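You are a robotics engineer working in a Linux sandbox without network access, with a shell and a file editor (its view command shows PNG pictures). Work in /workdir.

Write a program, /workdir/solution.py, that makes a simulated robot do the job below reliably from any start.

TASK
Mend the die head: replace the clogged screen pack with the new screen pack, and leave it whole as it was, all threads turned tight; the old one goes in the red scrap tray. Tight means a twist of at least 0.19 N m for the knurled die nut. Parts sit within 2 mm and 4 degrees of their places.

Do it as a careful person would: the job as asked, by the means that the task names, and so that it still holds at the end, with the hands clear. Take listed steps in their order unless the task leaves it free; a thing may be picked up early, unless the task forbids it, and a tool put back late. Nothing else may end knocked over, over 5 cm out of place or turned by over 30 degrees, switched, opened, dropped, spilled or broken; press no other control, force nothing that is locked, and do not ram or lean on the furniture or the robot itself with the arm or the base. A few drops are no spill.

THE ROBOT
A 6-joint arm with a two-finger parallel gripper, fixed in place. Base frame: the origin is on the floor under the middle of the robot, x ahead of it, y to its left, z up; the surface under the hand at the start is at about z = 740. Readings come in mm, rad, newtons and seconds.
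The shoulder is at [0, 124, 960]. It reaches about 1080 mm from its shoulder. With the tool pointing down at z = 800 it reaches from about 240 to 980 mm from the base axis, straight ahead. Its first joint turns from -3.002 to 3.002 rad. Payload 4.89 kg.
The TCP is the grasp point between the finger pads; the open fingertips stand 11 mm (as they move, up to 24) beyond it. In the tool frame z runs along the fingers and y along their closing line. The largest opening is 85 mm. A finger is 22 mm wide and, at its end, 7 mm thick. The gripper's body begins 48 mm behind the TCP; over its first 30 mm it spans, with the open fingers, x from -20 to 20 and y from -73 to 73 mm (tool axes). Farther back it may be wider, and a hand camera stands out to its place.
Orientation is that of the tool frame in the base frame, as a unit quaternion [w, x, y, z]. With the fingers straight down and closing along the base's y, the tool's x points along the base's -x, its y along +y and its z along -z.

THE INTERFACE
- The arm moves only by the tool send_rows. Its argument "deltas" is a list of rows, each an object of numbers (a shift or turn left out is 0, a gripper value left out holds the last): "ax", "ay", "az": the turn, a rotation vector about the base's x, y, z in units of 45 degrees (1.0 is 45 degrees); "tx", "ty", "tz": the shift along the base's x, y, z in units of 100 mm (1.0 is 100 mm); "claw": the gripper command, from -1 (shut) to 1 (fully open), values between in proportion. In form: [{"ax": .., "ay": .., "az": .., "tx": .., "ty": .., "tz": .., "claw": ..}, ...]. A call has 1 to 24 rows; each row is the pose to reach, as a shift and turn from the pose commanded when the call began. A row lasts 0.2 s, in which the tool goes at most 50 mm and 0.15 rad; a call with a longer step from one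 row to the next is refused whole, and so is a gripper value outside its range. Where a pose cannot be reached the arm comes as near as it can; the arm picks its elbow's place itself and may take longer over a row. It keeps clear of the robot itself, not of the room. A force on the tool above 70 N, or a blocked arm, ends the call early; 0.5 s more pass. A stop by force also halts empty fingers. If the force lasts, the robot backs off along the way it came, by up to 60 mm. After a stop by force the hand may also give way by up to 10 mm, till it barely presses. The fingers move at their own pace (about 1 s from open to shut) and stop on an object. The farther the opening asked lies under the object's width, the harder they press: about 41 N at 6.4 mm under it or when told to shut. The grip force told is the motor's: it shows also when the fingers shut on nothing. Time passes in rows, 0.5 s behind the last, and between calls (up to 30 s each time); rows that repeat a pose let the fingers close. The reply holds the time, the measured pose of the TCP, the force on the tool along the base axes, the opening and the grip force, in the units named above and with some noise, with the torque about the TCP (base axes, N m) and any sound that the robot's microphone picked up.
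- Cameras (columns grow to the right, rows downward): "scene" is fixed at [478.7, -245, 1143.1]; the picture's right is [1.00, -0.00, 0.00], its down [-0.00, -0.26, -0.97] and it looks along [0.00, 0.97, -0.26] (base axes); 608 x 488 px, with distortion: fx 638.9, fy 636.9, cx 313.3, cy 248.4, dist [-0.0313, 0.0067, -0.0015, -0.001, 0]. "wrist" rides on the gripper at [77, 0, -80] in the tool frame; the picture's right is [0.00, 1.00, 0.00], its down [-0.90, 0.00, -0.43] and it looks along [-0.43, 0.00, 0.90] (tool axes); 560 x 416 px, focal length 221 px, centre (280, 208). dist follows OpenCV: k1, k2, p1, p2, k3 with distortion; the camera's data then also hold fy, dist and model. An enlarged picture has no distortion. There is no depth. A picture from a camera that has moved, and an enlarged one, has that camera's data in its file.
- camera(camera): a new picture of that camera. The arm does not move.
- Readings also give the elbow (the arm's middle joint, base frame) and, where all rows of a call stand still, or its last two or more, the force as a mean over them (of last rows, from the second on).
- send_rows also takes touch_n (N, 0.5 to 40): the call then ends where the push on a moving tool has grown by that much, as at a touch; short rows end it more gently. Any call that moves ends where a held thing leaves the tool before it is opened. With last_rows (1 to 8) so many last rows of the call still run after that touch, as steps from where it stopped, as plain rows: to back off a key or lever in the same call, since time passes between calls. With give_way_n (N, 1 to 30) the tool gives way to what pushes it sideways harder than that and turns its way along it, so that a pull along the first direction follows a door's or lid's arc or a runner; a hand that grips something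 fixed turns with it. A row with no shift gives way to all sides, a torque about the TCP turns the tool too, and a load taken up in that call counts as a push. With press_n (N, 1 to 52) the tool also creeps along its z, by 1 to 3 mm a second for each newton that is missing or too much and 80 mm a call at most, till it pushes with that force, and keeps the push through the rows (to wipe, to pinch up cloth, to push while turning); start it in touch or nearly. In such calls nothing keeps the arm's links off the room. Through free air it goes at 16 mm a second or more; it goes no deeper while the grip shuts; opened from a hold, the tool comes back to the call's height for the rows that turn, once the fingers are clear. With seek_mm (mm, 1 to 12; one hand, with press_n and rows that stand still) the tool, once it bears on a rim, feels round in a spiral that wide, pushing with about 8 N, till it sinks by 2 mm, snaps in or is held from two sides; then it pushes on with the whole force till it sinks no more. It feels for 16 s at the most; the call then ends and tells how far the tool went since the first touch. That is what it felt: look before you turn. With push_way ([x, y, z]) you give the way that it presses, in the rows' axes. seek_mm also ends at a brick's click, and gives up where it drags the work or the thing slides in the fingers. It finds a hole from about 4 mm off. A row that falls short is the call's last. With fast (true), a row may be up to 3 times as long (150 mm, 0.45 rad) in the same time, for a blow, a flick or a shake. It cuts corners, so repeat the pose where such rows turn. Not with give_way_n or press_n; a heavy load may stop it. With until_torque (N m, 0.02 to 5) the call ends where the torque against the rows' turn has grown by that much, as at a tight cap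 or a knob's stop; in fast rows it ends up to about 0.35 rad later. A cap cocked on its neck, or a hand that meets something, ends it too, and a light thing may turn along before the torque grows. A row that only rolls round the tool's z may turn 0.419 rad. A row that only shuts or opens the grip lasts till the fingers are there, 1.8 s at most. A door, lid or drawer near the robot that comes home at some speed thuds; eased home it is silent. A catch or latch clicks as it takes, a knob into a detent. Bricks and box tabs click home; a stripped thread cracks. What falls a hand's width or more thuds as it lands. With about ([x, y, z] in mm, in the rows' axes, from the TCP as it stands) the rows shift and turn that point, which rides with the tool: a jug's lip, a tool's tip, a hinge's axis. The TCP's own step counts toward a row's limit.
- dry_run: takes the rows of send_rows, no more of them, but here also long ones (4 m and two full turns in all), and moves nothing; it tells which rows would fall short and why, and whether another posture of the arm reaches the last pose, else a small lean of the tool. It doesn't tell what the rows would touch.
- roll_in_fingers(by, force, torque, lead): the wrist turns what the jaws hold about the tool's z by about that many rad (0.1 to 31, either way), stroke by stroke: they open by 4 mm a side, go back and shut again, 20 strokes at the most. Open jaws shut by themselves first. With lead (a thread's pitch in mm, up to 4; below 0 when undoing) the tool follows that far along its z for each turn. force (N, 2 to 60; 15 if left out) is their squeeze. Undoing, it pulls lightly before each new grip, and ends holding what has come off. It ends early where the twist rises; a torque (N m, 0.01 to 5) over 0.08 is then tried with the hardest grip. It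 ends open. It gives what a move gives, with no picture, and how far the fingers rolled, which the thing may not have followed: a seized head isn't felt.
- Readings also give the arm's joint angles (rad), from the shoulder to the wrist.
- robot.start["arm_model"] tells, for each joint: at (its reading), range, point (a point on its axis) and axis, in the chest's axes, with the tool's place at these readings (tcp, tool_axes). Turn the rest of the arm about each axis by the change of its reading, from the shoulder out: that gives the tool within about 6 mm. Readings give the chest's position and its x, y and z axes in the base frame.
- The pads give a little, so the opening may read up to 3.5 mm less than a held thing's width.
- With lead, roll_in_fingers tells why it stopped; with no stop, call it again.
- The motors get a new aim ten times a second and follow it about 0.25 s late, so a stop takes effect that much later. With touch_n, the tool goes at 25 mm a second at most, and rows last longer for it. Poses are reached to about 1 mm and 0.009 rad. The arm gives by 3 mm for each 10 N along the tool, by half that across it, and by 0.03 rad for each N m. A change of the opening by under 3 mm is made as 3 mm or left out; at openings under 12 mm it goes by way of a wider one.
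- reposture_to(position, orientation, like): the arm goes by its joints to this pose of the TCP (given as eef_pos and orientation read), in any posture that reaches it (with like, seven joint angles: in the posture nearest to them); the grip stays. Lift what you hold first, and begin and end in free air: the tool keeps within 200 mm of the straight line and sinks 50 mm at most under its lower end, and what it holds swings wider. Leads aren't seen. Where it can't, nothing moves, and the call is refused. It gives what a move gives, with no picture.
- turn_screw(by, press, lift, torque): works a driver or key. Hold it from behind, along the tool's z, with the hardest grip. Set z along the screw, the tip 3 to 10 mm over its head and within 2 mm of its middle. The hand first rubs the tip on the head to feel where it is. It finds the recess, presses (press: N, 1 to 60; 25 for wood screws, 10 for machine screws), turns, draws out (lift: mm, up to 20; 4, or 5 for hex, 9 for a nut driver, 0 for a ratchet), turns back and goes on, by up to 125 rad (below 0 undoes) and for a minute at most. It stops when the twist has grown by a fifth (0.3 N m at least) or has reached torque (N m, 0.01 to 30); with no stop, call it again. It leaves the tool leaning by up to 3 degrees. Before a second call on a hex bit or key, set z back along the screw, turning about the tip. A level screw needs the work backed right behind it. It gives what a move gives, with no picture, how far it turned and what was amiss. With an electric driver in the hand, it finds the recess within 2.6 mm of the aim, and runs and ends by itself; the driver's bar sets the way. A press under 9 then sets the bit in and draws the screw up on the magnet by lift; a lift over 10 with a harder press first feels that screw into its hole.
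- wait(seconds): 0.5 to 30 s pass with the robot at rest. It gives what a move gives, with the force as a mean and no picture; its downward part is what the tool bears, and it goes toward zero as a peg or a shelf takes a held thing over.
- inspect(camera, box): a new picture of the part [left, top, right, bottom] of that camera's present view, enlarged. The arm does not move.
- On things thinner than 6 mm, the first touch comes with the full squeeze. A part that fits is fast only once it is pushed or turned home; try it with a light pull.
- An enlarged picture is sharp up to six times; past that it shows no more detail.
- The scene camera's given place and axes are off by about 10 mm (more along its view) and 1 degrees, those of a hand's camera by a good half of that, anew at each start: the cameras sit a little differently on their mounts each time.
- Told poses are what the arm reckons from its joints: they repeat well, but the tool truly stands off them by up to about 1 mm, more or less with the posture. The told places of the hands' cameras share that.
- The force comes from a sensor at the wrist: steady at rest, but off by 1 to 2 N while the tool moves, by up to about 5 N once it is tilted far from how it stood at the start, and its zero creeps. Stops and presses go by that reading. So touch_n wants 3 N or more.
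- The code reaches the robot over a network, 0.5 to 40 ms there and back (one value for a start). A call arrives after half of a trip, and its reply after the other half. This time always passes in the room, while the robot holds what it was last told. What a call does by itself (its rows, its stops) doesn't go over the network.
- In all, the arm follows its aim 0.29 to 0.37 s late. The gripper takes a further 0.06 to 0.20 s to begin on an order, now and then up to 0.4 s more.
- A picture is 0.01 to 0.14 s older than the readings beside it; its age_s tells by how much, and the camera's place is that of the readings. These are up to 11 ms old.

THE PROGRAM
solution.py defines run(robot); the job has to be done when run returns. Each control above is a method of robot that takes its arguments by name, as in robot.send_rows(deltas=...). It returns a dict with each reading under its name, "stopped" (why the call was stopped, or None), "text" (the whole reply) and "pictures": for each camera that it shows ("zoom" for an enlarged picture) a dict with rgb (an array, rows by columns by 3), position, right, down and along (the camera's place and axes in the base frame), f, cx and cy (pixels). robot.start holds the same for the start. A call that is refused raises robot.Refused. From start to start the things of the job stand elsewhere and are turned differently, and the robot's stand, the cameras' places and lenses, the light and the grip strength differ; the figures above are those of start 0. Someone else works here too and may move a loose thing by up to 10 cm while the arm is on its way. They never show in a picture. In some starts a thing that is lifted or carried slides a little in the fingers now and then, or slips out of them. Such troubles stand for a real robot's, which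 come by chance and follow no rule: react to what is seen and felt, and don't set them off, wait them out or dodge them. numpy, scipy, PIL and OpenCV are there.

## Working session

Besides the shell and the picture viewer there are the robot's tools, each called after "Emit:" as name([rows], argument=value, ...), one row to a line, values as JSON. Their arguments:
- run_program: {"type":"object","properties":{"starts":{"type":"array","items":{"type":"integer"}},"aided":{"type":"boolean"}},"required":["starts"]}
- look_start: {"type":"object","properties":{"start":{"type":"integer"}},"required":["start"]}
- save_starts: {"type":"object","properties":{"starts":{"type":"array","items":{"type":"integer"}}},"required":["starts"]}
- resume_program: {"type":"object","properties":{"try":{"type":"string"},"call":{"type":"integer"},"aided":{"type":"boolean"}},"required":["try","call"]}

Start 0 reads:
t: 0.0
eef_pos: [520.7, 372.5, 1105.8]
orientation: [0.001, 0.001, 1.0, 0.002]
contact_force: [-0.3, 0.0, 0.2]
moment: [0.0, -0.05, 0.01]
width: 85.3
gripper_force: 0.1
joint angles: [0.45, 0.202, 0.0, 1.443, 1.648, 1.569, 0.452]
elbow: [134.0, 43.0, 1376.0]
chest position: [0.1, -0.0, 960.2]
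chest axes: [[1.0, 0.0, 0.0], [0.0, 1.0, 0.0], [0.0, 0.0, 1.0]]
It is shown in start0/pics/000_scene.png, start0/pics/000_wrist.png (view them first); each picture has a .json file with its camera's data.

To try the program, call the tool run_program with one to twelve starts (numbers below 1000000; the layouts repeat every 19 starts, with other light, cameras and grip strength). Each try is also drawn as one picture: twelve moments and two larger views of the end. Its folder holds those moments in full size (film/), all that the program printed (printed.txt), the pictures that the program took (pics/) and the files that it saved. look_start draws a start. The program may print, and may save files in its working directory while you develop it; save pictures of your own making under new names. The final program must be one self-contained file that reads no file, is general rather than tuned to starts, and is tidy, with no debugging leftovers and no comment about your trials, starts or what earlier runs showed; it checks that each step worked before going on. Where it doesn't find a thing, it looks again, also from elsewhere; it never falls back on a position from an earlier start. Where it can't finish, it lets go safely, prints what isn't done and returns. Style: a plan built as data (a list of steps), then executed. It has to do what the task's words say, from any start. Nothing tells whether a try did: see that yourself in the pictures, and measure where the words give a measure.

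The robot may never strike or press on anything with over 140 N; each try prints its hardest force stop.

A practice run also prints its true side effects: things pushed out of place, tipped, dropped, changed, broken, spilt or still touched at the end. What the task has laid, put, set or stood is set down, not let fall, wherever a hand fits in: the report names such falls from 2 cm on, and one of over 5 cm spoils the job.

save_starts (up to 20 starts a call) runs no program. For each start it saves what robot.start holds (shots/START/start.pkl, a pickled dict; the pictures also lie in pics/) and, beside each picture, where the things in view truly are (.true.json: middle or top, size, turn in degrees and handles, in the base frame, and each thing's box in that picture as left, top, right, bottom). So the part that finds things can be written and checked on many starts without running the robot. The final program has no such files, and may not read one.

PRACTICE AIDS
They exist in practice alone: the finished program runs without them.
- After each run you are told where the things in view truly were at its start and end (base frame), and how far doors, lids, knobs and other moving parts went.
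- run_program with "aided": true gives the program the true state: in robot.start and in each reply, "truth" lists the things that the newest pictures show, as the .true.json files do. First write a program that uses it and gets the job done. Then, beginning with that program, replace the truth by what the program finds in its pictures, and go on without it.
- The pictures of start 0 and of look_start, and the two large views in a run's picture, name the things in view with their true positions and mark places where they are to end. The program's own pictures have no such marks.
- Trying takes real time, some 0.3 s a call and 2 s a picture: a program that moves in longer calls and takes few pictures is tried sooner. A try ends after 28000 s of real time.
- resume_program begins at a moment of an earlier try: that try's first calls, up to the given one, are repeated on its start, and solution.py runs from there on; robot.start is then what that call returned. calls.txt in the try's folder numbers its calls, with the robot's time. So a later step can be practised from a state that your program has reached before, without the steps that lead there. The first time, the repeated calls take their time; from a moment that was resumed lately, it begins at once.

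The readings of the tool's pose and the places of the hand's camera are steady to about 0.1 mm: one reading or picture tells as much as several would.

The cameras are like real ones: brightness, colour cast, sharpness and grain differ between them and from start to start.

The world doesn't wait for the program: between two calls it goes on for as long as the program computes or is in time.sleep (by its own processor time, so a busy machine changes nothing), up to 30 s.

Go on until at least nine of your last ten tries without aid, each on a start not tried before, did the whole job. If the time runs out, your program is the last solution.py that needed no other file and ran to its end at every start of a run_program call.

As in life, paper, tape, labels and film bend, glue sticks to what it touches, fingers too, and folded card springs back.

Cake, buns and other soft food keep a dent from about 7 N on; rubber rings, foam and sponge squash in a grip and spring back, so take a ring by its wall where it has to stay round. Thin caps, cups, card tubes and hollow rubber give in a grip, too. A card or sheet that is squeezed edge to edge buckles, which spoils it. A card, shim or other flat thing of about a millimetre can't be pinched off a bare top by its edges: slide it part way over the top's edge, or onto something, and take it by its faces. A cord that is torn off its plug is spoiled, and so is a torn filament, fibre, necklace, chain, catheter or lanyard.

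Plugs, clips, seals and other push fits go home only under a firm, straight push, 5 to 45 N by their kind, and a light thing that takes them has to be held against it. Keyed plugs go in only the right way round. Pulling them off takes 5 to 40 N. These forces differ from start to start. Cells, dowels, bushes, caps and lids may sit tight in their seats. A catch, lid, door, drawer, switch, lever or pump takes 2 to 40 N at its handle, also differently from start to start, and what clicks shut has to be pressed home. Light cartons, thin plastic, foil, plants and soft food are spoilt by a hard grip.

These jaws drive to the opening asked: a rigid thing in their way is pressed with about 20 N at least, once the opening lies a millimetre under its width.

```bash
cd /workdir; ls -laR . | head -50; cat start0/pics/*.json; nproc; python3 -V
```

```text
.:
total 16
drwxr-xr-x  4 agent agent 4096 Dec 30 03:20 .
drwxr-xr-x 22 root  root  4096 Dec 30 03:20 ..
drwxr-xr-x  2 agent agent 4096 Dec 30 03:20 pics
drwxr-xr-x  3 agent agent 4096 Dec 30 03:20 start0

./pics:
total 8
drwxr-xr-x 2 agent agent 4096 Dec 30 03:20 .
drwxr-xr-x 4 agent agent 4096 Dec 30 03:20 ..

./start0:
total 12
drwxr-xr-x 3 agent agent 4096 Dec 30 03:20 .
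drwxr-xr-x 4 agent agent 4096 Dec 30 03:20 ..
drwxr-xr-x 2 agent agent 4096 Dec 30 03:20 pics

./start0/pics:
total 796
drwxr-xr-x 2 agent agent   4096 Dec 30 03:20 .
drwxr-xr-x 3 agent agent   4096 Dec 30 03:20 ..
-rw-r--r-- 1 agent agent    273 Jan  1  1970 000_scene.json
-rw-r--r-- 1 agent agent 442995 Jan  1  1970 000_scene.png
-rw-r--r-- 1 agent agent    193 Jan  1  1970 000_wrist.json
-rw-r--r-- 1 agent agent 350606 Jan  1  1970 000_wrist.png
{"position": [478.7, -245.0, 1143.1], "right": [1.0, -0.0035, 0.0], "down": [-0.0009, -0.2559, -0.9667], "along": [0.0034, 0.9667, -0.2559], "f": 638.9, "cx": 313.3, "cy": 248.4, "fy": 636.9, "dist": [-0.0313, 0.0067, -0.0015, -0.001, 0], "model": "radial", "age_s": 0.038}{"position": [444.0, 372.6, 1185.4], "right": [0.0007, 1.0, 0.0022], "down": [0.9022, -0.0016, 0.4313], "along": [0.4313, 0.0017, -0.9022], "f": 220.7, "cx": 280.0, "cy": 208.0, "age_s": 0.024}2
Python 3.13.15
```

View /workdir/start0/pics/000_scene.png

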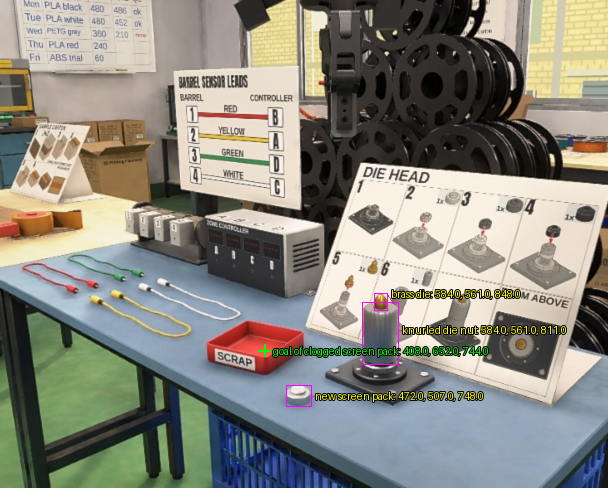

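View /workdir/start0/pics/000_wrist.png

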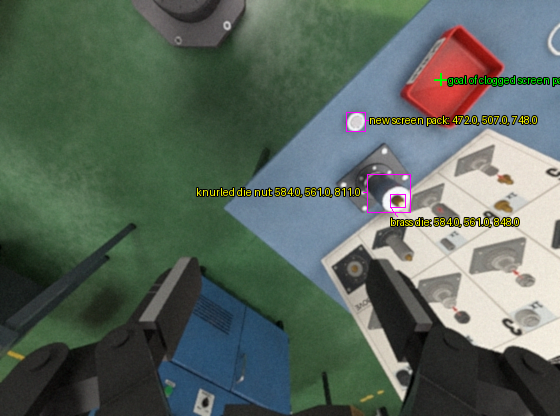

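Emit:
save_starts(starts=[0,1,2,3,4,5,6,7,8,9,10,11,12,13,14,15,16,17,18])

```text
shots/0: start.pkl, pics/000_scene.true.json, pics/000_wrist.true.json
shots/1: start.pkl, pics/000_scene.true.json, pics/000_wrist.true.json
shots/2: start.pkl, pics/000_scene.true.json, pics/000_wrist.true.json
shots/3: start.pkl, pics/000_scene.true.json, pics/000_wrist.true.json
shots/4: start.pkl, pics/000_scene.true.json, pics/000_wrist.true.json
shots/5: start.pkl, pics/000_scene.true.json, pics/000_wrist.true.json
shots/6: start.pkl, pics/000_scene.true.json, pics/000_wrist.true.json
shots/7: start.pkl, pics/000_scene.true.json, pics/000_wrist.true.json
shots/8: start.pkl, pics/000_scene.true.json, pics/000_wrist.true.json
shots/9: start.pkl, pics/000_scene.true.json, pics/000_wrist.true.json
shots/10: start.pkl, pics/000_scene.true.json, pics/000_wrist.true.json
shots/11: start.pkl, pics/000_scene.true.json, pics/000_wrist.true.json
shots/12: start.pkl, pics/000_scene.true.json, pics/000_wrist.true.json
shots/13: start.pkl, pics/000_scene.true.json, pics/000_wrist.true.json
shots/14: start.pkl, pics/000_scene.true.json, pics/000_wrist.true.json
shots/15: start.pkl, pics/000_scene.true.json, pics/000_wrist.true.json
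shots/16: start.pkl, pics/000_scene.true.json, pics/000_wrist.true.json
shots/17: start.pkl, pics/000_scene.true.json, pics/000_wrist.true.json
shots/18: start.pkl, pics/000_scene.true.json, pics/000_wrist.true.json
```

```bash
cd /workdir; cat > solution.py <<'E'
def run(robot):
    print({k:v for k,v in robot.start.items() if k!='pictures'})
    r=robot.inspect(camera='scene', box=[300,150,608,410]); print(r['text'])
    robot.inspect(camera='scene', box=[330,175,470,270])
    robot.inspect(camera='scene', box=[460,185,600,280])
    robot.inspect(camera='scene', box=[305,245,445,345])
    robot.inspect(camera='scene', box=[430,270,580,400])
    robot.inspect(camera='scene', box=[310,280,450,415])
    r=robot.inspect(camera='scene', box=[270,370,330,420])
    print({k:v for k,v in r.items() if k!='pictures'}, {k:{a:(b if a!='rgb' else b.shape) for a,b in v.items()} for k,v in r['pictures'].items()})
E
```

```text
(no output)
```

Emit:
run_program(starts=[0], aided=true)

```text
start 0: the program ran to its end; ended at 0 s after 7 calls; force stops 0; side effects: none; picture: runs/002_start0/film.png
truly, at the start (base frame, mm): new screen pack middle [472.0, 507.0, 748.0], turned 119.0 degrees; brass die middle [584.0, 561.0, 848.0], turned -45.0 degrees; knurled die nut middle [584.0, 561.0, 811.0], turned -45.0 degrees; die scrap top [408.0, 652.0, 744.0], turned -30.0 degrees
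truly, at the end (base frame, mm): new screen pack middle [472.0, 507.0, 748.0], turned 119.0 degrees; brass die middle [584.0, 561.0, 848.0], turned -45.0 degrees; knurled die nut middle [584.0, 561.0, 811.0], turned -45.0 degrees; die scrap top [408.0, 652.0, 744.0], turned -30.0 degrees
05, 0.01], 'width': 85.3, 'gripper_force': 0.1, 'joint angles': [0.45, 0.202, 0.0, 1.443, 1.648, 1.569, 0.452], 'elbow': [134.0, 43.0, 1376.0], 'chest position': [0.1, -0.0, 960.2], 'chest axes': [[1.0, 0.0, 0.0], [0.0, 1.0, 0.0], [0.0, 0.0, 1.0]], 'truth': [{'name': 'new screen pack', 'centre': [472.0, 507.0, 748.0], 'size': [32.0, 32.0, 17.0], 'yaw': 119.0, 'tilt': 0, 'foot_top_z': [740.0, 757.0]}, {'name': 'brass die', 'centre': [584.0, 561.0, 848.0], 'size': [32.0, 32.0, 36.0], 'yaw': -45.0, 'tilt': 0, 'foot_top_z': [830.0, 866.0]}, {'name': 'knurled die nut', 'centre': [584.0, 561.0, 811.0], 'size': [47.0, 47.0, 74.0], 'yaw': -45.0, 'tilt': 0, 'foot_top_z': [774.0, 848.0]}, {'name': 'die scrap', 'top': [408.0, 652.0, 744.0], 'size': [104.0, 104.0], 'yaw': -30.0}], 'arm_model': {'at': [0.45082, 0.20193, 0.0, 1.44269, 1.64759, 1.56853, 0.45239], 'range': [[-2.96706, 2.96706], [-1.65806, 1.95477], [0.0, 0.0], [0.03491, 2.86234], [-1.15192, 4.76475], [-2.96706, 2.96706], [-3.05433, 3.05433]], 'point': [[60.0, 0.0, 0.0], [-0.1, 124.2, 0.0], [-0.1, 124.2, 0.0], [133.7, 43.4, 416.4], [485.5, 213.8, 387.5], [430.2, 328.1, 387.5], [520.4, 372.0, 287.8]], 'axis': [[0.0, 0.0, 1.0], [-0.4357, 0.9001, 0.0], [0.0, 0.0, 0.0], [-0.4357, 0.9001, 0.0], [0.4357, -0.9001, 0.0], [-0.9001, -0.4357, -0.0031], [0.0018, 0.0034, -1.0]], 'slides': [False, False, False, False, False, False, False], 'tcp': [520.6, 372.5, 145.8], 'tool_axes': [[-1.0, 0.0016, -0.0018], [0.0016, 1.0, 0.0034], [0.0018, 0.0034, -1.0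]]}}
1.85 times; it has an f, cx and cy of its own
{'stopped': None, 'text': '9.63 times; it has an f, cx and cy of its own', '9.63 times; it has an f, cx and cy of its own': '', 'truth': [{'name': 'new screen pack', 'centre': [472.0, 507.0, 748.0], 'size': [32.0, 32.0, 17.0], 'yaw': 119.0, 'tilt': 0, 'foot_top_z': [740.0, 757.0]}, {'name': 'brass die', 'centre': [584.0, 561.0, 848.0], 'size': [32.0, 32.0, 36.0], 'yaw': -45.0, 'tilt': 0, 'foot_top_z': [830.0, 866.0]}, {'name': 'knurled die nut', 'centre': [584.0, 561.0, 811.0], 'size': [47.0, 47.0, 74.0], 'yaw': -45.0, 'tilt': 0, 'foot_top_z': [774.0, 848.0]}, {'name': 'die scrap', 'top': [408.0, 652.0, 744.0], 'size': [104.0, 104.0], 'yaw': -30.0}]} {'zoom': {'position': array([ 478.7, -245. , 1143.1]), 'right': array([ 1.    , -0.0035,  0.    ]), 'down': array([-9.000e-04, -2.559e-01, -9.667e-01]), 'along': array([ 0.0034,  0.9667, -0.2559]), 'f': 6150.4, 'cx': 431.9, 'cy': -1176.7, 'age_s': 0.025, 'rgb': (486, 608, 3)}}
```

```bash
cd /workdir; ls -R runs | head -60; cat runs/002_start0/calls.txt; cat runs/002_start0/printed.txt | head -c 1500; cat shots/1/pics/*.true.json
```

```text
runs:
002_start0

runs/002_start0:
calls.txt
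film
film.png
pics
printed.txt
solution.py

runs/002_start0/film:
00_0s.png
01_0s.png
02_0s.png
03_0s.png
04_0s.png
05_0s.png
06_0s.png
07_0s.png
08_0s.png
09_0s.png
10_0s.png
11_0s.png

runs/002_start0/pics:
000_scene.json
000_scene.png
000_wrist.json
000_wrist.png
001_zoom.json
001_zoom.png
002_zoom.json
002_zoom.png
003_zoom.json
003_zoom.png
004_zoom.json
004_zoom.png
005_zoom.json
005_zoom.png
006_zoom.json
006_zoom.png
007_zoom.json
007_zoom.png
1 0.0 s inspect
2 0.1 s inspect
3 0.1 s inspect
4 0.1 s inspect
5 0.1 s inspect
6 0.2 s inspect
7 0.2 s inspect
{'stopped': None, 'text': 't: 0.0\neef_pos: [520.7, 372.5, 1105.8]\norientation: [0.001, 0.001, 1.0, 0.002]\ncontact_force: [-0.3, 0.0, 0.2]\nmoment: [0.0, -0.05, 0.01]\nwidth: 85.3\ngripper_force: 0.1\njoint angles: [0.45, 0.202, 0.0, 1.443, 1.648, 1.569, 0.452]\nelbow: [134.0, 43.0, 1376.0]\nchest position: [0.1, -0.0, 960.2]\nchest axes: [[1.0, 0.0, 0.0], [0.0, 1.0, 0.0], [0.0, 0.0, 1.0]]', 't': 0.0, 'eef_pos': [520.7, 372.5, 1105.8], 'orientation': [0.001, 0.001, 1.0, 0.002], 'contact_force': [-0.3, 0.0, 0.2], 'moment': [0.0, -0.05, 0.01], 'width': 85.3, 'gripper_force': 0.1, 'joint angles': [0.45, 0.202, 0.0, 1.443, 1.648, 1.569, 0.452], 'elbow': [134.0, 43.0, 1376.0], 'chest position': [0.1, -0.0, 960.2], 'chest axes': [[1.0, 0.0, 0.0], [0.0, 1.0, 0.0], [0.0, 0.0, 1.0]], 'truth': [{'name': 'new screen pack', 'centre': [472.0, 507.0, 748.0], 'size': [32.0, 32.0, 17.0], 'yaw': 119.0, 'tilt': 0, 'foot_top_z': [740.0, 757.0]}, {'name': 'brass die', 'centre': [584.0, 561.0, 848.0], 'size': [32.0, 32.0, 36.0], 'yaw': -45.0, 'tilt': 0, 'foot_top_z': [830.0, 866.0]}, {'name': 'knurled die nut', 'centre': [584.0, 561.0, 811.0], 'size': [47.0, 47.0, 74.0], 'yaw': -45.0, 'tilt': 0, 'foot_top_z': [774.0, 848.0]}, {'name':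 'die scrap', 'top': [408.0, 652.0, 744.0], 'size': [104.0, 104.0], 'yaw': -30.0}], 'arm_model': {'at': [0.45082, 0.20193, 0.0, 1.44269, 1.64759, 1.56853, 0.45239], 'range': [[-2.96706, 2.96706], [-1.65806, 1.95477], [0.0, 0.0], [0.03491, 2.86234], [-1.15192, 4.764{"time_s": 0.0, "things": [{"name": "new screen pack", "centre": [621.0, 477.0, 748.0], "size": [32.0, 32.0, 17.0], "yaw": 150.0, "tilt": 0, "foot_top_z": [740.0, 757.0], "box": [419, 401, 446, 425]}, {"name": "brass die", "centre": [549.0, 667.0, 848.0], "size": [32.0, 32.0, 36.0], "yaw": -45.0, "tilt": 0, "foot_top_z": [830.0, 866.0], "box": [408, 261, 422, 276]}, {"name": "knurled die nut", "centre": [549.0, 667.0, 811.0], "size": [47.0, 47.0, 74.0], "yaw": -45.0, "tilt": 0, "foot_top_z": [774.0, 848.0], "box": [396, 268, 431, 325]}, {"name": "die scrap", "top": [384.0, 770.0, 744.0], "size": [104.0, 104.0], "yaw": -45.0}]}{"time_s": 0.0, "things": [{"name": "new screen pack", "centre": [621.0, 477.0, 748.0], "size": [32.0, 32.0, 17.0], "yaw": 150.0, "tilt": 0, "foot_top_z": [740.0, 757.0], "box": [265, 327, 276, 338]}, {"name": "brass die", "centre": [549.0, 667.0, 848.0], "size": [32.0, 32.0, 36.0], "yaw": -45.0, "tilt": 0, "foot_top_z": [830.0, 866.0], "box": [344, 350, 353, 361]}, {"name": "knurled die nut", "centre": [549.0, 667.0, 811.0], "size": [47.0, 47.0, 74.0], "yaw": -45.0, "tilt": 0, "foot_top_z": [774.0, 848.0], "box": [332, 319, 357, 358]}, {"name": "die scrap", "top": [384.0, 770.0, 744.0], "size": [104.0, 104.0], "yaw": -45.0}]}
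```

View /workdir/runs/002_start0/pics/001_zoom.png

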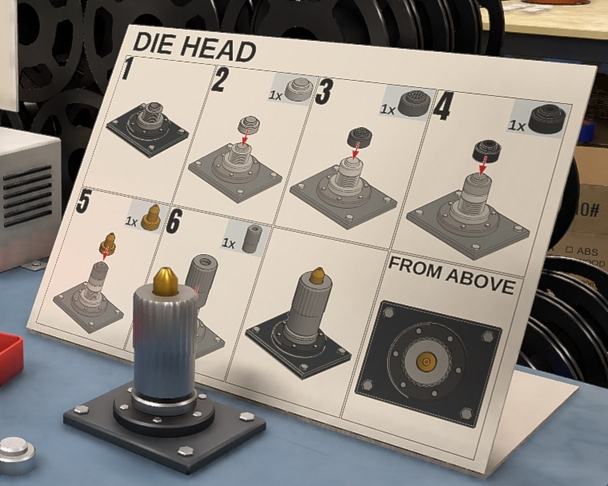

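```bash
cd /workdir; cat > mont.py <<'E'
import sys
from PIL import Image, ImageDraw
def mont(files,out,cols=3,w=None,labels=True):
    ims=[Image.open(f).convert('RGB') for f in files]
    if w: ims=[i.resize((w,int(i.height*w/i.width)),Image.LANCZOS) for i in ims]
    W=max(i.width for i in ims);H=max(i.height for i in ims)
    rows=(len(ims)+cols-1)//cols
    M=Image.new('RGB',(W*cols,H*rows))
    for k,i in enumerate(ims):
        M.paste(i,(k%cols*W,k//cols*H))
        if labels: ImageDraw.Draw(M).text((k%cols*W+2,k//cols*H+2),files[k].replace('/pics','').replace('runs/','').replace('.png',''),fill=(255,0,255))
    M.save(out)
if __name__=='__main__':
    mont(sys.argv[4:],sys.argv[1],int(sys.argv[2]),int(sys.argv[3]) or None)
E
python3 mont.py m.png 3 0 runs/002_start0/pics/00[2-7]_zoom.png
```

```text
(no output)
```

View /workdir/m.png

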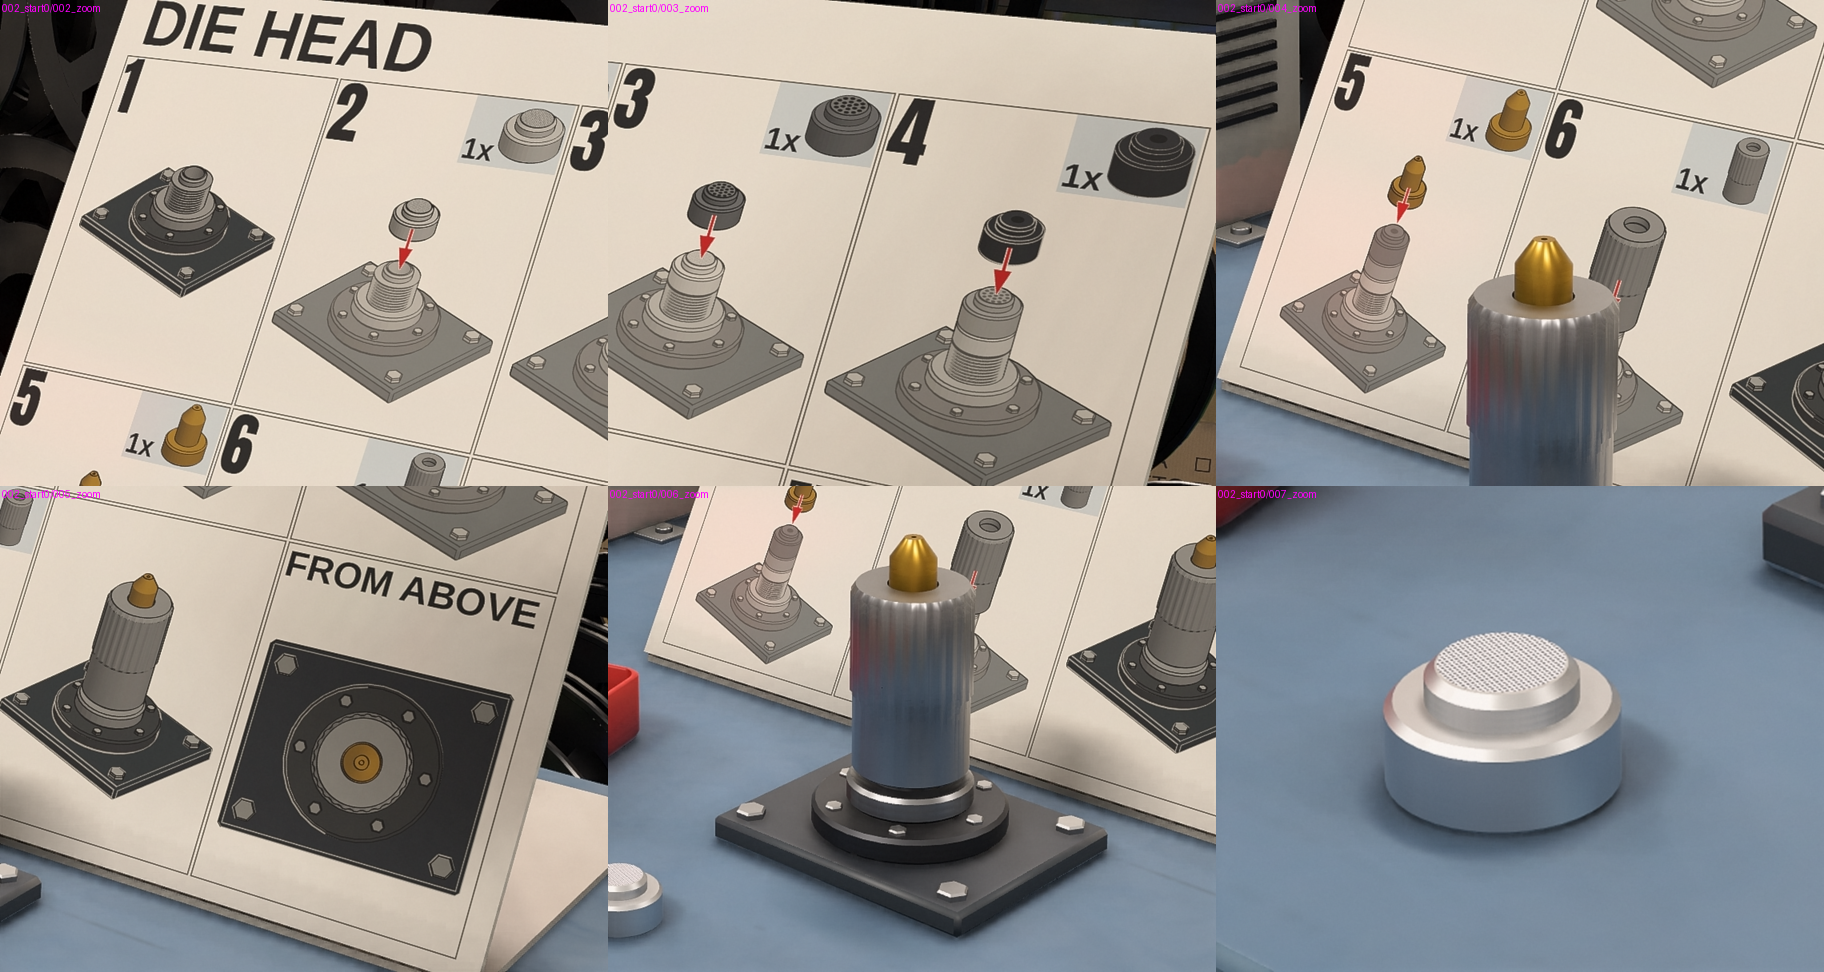

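```bash
cd /workdir; python3 mont.py m.png 4 480 $(for i in $(seq 0 11); do echo shots/$i/pics/000_scene.png; done); python3 mont.py m2.png 4 480 $(for i in $(seq 12 18); do echo shots/$i/pics/000_scene.png; done);  python3 mont.py m3.png 5 380 $(for i in $(seq 0 18); do echo shots/$i/pics/000_wrist.png; done)
python3 - <<'E'
import pickle,json
for i in range(19):
    s=pickle.load(open(f'shots/{i}/start.pkl','rb'))
    T={}
    for c in ('scene','wrist'):
        for t in json.load(open(f'shots/{i}/pics/000_{c}.true.json'))['things']:
            T[t['name']]=t
    print(i,s['eef_pos'],s['orientation'],s['chest position'],s['pictures']['scene']['position'], s['pictures']['wrist']['f'])
    print('    ',[(k,v.get('centre',v.get('top')),v['size'],v['yaw']) for k,v in T.items()])
E
```

```text
0 [520.7, 372.5, 1105.8] [0.001, 0.001, 1.0, 0.002] [0.1, -0.0, 960.2] [ 478.7 -245.  1143.1] 220.7
     [('new screen pack', [472.0, 507.0, 748.0], [32.0, 32.0, 17.0], 119.0), ('brass die', [584.0, 561.0, 848.0], [32.0, 32.0, 36.0], -45.0), ('knurled die nut', [584.0, 561.0, 811.0], [47.0, 47.0, 74.0], -45.0), ('die scrap', [408.0, 652.0, 744.0], [104.0, 104.0], -30.0)]
1 [84.7, 504.2, 1097.0] [0.0, -0.001, 1.0, -0.001] [-0.2, 0.0, 959.9] [ 693.8 -151.6 1186.5] 220.7
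     [('new screen pack', [621.0, 477.0, 748.0], [32.0, 32.0, 17.0], 150.0), ('brass die', [549.0, 667.0, 848.0], [32.0, 32.0, 36.0], -45.0), ('knurled die nut', [549.0, 667.0, 811.0], [47.0, 47.0, 74.0], -45.0), ('die scrap', [384.0, 770.0, 744.0], [104.0, 104.0], -45.0)]
2 [100.9, 438.8, 1030.4] [0.0, 0.0, 1.0, 0.0] [-0.0, 0.1, 960.0] [ 922.5 -106.5 1191.7] 220.7
     [('new screen pack', [688.0, 587.0, 748.0], [32.0, 32.0, 17.0], -77.0), ('brass die', [620.0, 667.0, 848.0], [32.0, 32.0, 36.0], -45.0), ('knurled die nut', [620.0, 667.0, 811.0], [47.0, 47.0, 74.0], -45.0), ('die scrap', [473.0, 733.0, 744.0], [104.0, 104.0], -31.0)]
3 [171.7, 515.8, 1092.9] [0.0, 0.0, 1.0, -0.001] [0.0, 0.0, 960.0] [ 703.1 -183.  1172.8] 220.7
     [('new screen pack', [553.0, 706.0, 748.0], [32.0, 32.0, 17.0], 125.0), ('brass die', [655.0, 632.0, 848.0], [32.0, 32.0, 36.0], -45.0), ('knurled die nut', [655.0, 632.0, 811.0], [47.0, 47.0, 74.0], -45.0)]
4 [383.8, 337.0, 1094.4] [0.0, 0.001, 1.0, 0.0] [-0.0, 0.2, 960.0] [ 567.2 -221.3 1216.2] 220.7
     [('new screen pack', [728.0, 494.0, 748.0], [32.0, 32.0, 17.0], 27.0), ('brass die', [690.0, 596.0, 848.0], [32.0, 32.0, 36.0], -45.0), ('knurled die nut', [690.0, 596.0, 811.0], [47.0, 47.0, 74.0], -45.0), ('die scrap', [549.0, 685.0, 744.0], [104.0, 104.0], -74.0)]
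5 [464.1, 192.4, 1109.1] [0.001, 0.001, 1.0, -0.001] [-0.1, -0.1, 959.8] [ 676.1 -246.3 1081.8] 220.7
     [('new screen pack', [518.0, 652.0, 748.0], [32.0, 32.0, 17.0], 0.0), ('brass die', [620.0, 596.0, 848.0], [32.0, 32.0, 36.0], -45.0), ('knurled die nut', [620.0, 596.0, 811.0], [47.0, 47.0, 74.0], -45.0), ('die scrap', [452.0, 742.0, 744.0], [104.0, 104.0], -43.0)]
6 [222.1, 463.4, 1120.8] [0.0, 0.0, 1.0, 0.0] [0.0, -0.1, 960.0] [ 582.5 -565.8 1269.5] 220.7
     [('new screen pack', [591.0, 489.0, 748.0], [32.0, 32.0, 17.0], 60.0), ('brass die', [620.0, 596.0, 848.0], [32.0, 32.0, 36.0], -45.0), ('knurled die nut', [620.0, 596.0, 811.0], [47.0, 47.0, 74.0], -45.0), ('die scrap', [468.0, 651.0, 744.0], [104.0, 104.0], -29.0)]
7 [185.2, 523.9, 1110.0] [0.0, 0.0, 1.0, 0.001] [-0.0, 0.1, 959.9] [ 673.1 -258.8 1067.2] 220.7
     [('new screen pack', [712.0, 484.0, 748.0], [32.0, 32.0, 17.0], 1.0), ('brass die', [690.0, 596.0, 848.0], [32.0, 32.0, 36.0], -45.0), ('knurled die nut', [690.0, 596.0, 811.0], [47.0, 47.0, 74.0], -45.0), ('die scrap', [552.0, 694.0, 744.0], [104.0, 104.0], -58.0)]
8 [348.8, 281.5, 1120.1] [0.0, 0.0, 1.0, 0.0] [0.0, 0.0, 960.2] [-294.   885.8 1206.3] 220.7
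     [('new screen pack', [649.0, 565.0, 748.0], [32.0, 32.0, 17.0], -84.0), ('brass die', [549.0, 667.0, 848.0], [32.0, 32.0, 36.0], -45.0), ('knurled die nut', [549.0, 667.0, 811.0], [47.0, 47.0, 74.0], -45.0), ('die scrap', [392.0, 804.0, 744.0], [104.0, 104.0], -31.0)]
9 [560.1, 3.7, 1131.5] [-0.001, 0.0, 1.0, 0.001] [-0.0, -0.1, 960.3] [ 835.8 -349.3 1256. ] 220.7
     [('new screen pack', [627.0, 455.0, 748.0], [32.0, 32.0, 17.0], -31.0), ('brass die', [584.0, 561.0, 848.0], [32.0, 32.0, 36.0], -45.0), ('knurled die nut', [584.0, 561.0, 811.0], [47.0, 47.0, 74.0], -45.0), ('die scrap', [409.0, 704.0, 744.0], [104.0, 104.0], -34.0)]
10 [446.3, 248.2, 1077.6] [0.001, -0.001, 1.0, 0.0] [0.1, -0.0, 960.1] [ 584.8 -164.3 1176.5] 220.7
     [('new screen pack', [673.0, 524.0, 748.0], [32.0, 32.0, 17.0], -156.0), ('brass die', [549.0, 667.0, 848.0], [32.0, 32.0, 36.0], -45.0), ('knurled die nut', [549.0, 667.0, 811.0], [47.0, 47.0, 74.0], -45.0), ('die scrap', [386.0, 781.0, 744.0], [104.0, 104.0], -21.0)]
11 [210.4, 477.3, 1130.0] [-0.001, 0.001, 1.0, 0.0] [0.0, 0.1, 960.0] [ 854.5 -118.4 1173.6] 220.7
     [('new screen pack', [747.0, 564.0, 748.0], [32.0, 32.0, 17.0], 80.0), ('brass die', [655.0, 632.0, 848.0], [32.0, 32.0, 36.0], -45.0), ('knurled die nut', [655.0, 632.0, 811.0], [47.0, 47.0, 74.0], -45.0), ('die scrap', [445.0, 740.0, 744.0], [104.0, 104.0], -59.0)]
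12 [399.2, 436.6, 1073.0] [0.001, -0.002, 1.0, 0.0] [-0.1, -0.0, 959.9] [ 578.8 -510.9 1268. ] 220.7
     [('new screen pack', [609.0, 648.0, 748.0], [32.0, 32.0, 17.0], 46.0), ('brass die', [690.0, 596.0, 848.0], [32.0, 32.0, 36.0], -45.0), ('knurled die nut', [690.0, 596.0, 811.0], [47.0, 47.0, 74.0], -45.0), ('die scrap', [550.0, 715.0, 744.0], [104.0, 104.0], -45.0)]
13 [173.1, 537.7, 1056.6] [0.0, 0.001, 1.0, 0.0] [0.2, -0.1, 960.1] [ 691.3 -235.2 1208.2] 220.7Traceback (most recent call last):
  File "<stdin>", line 9, in <module>
KeyError: 'size'
```

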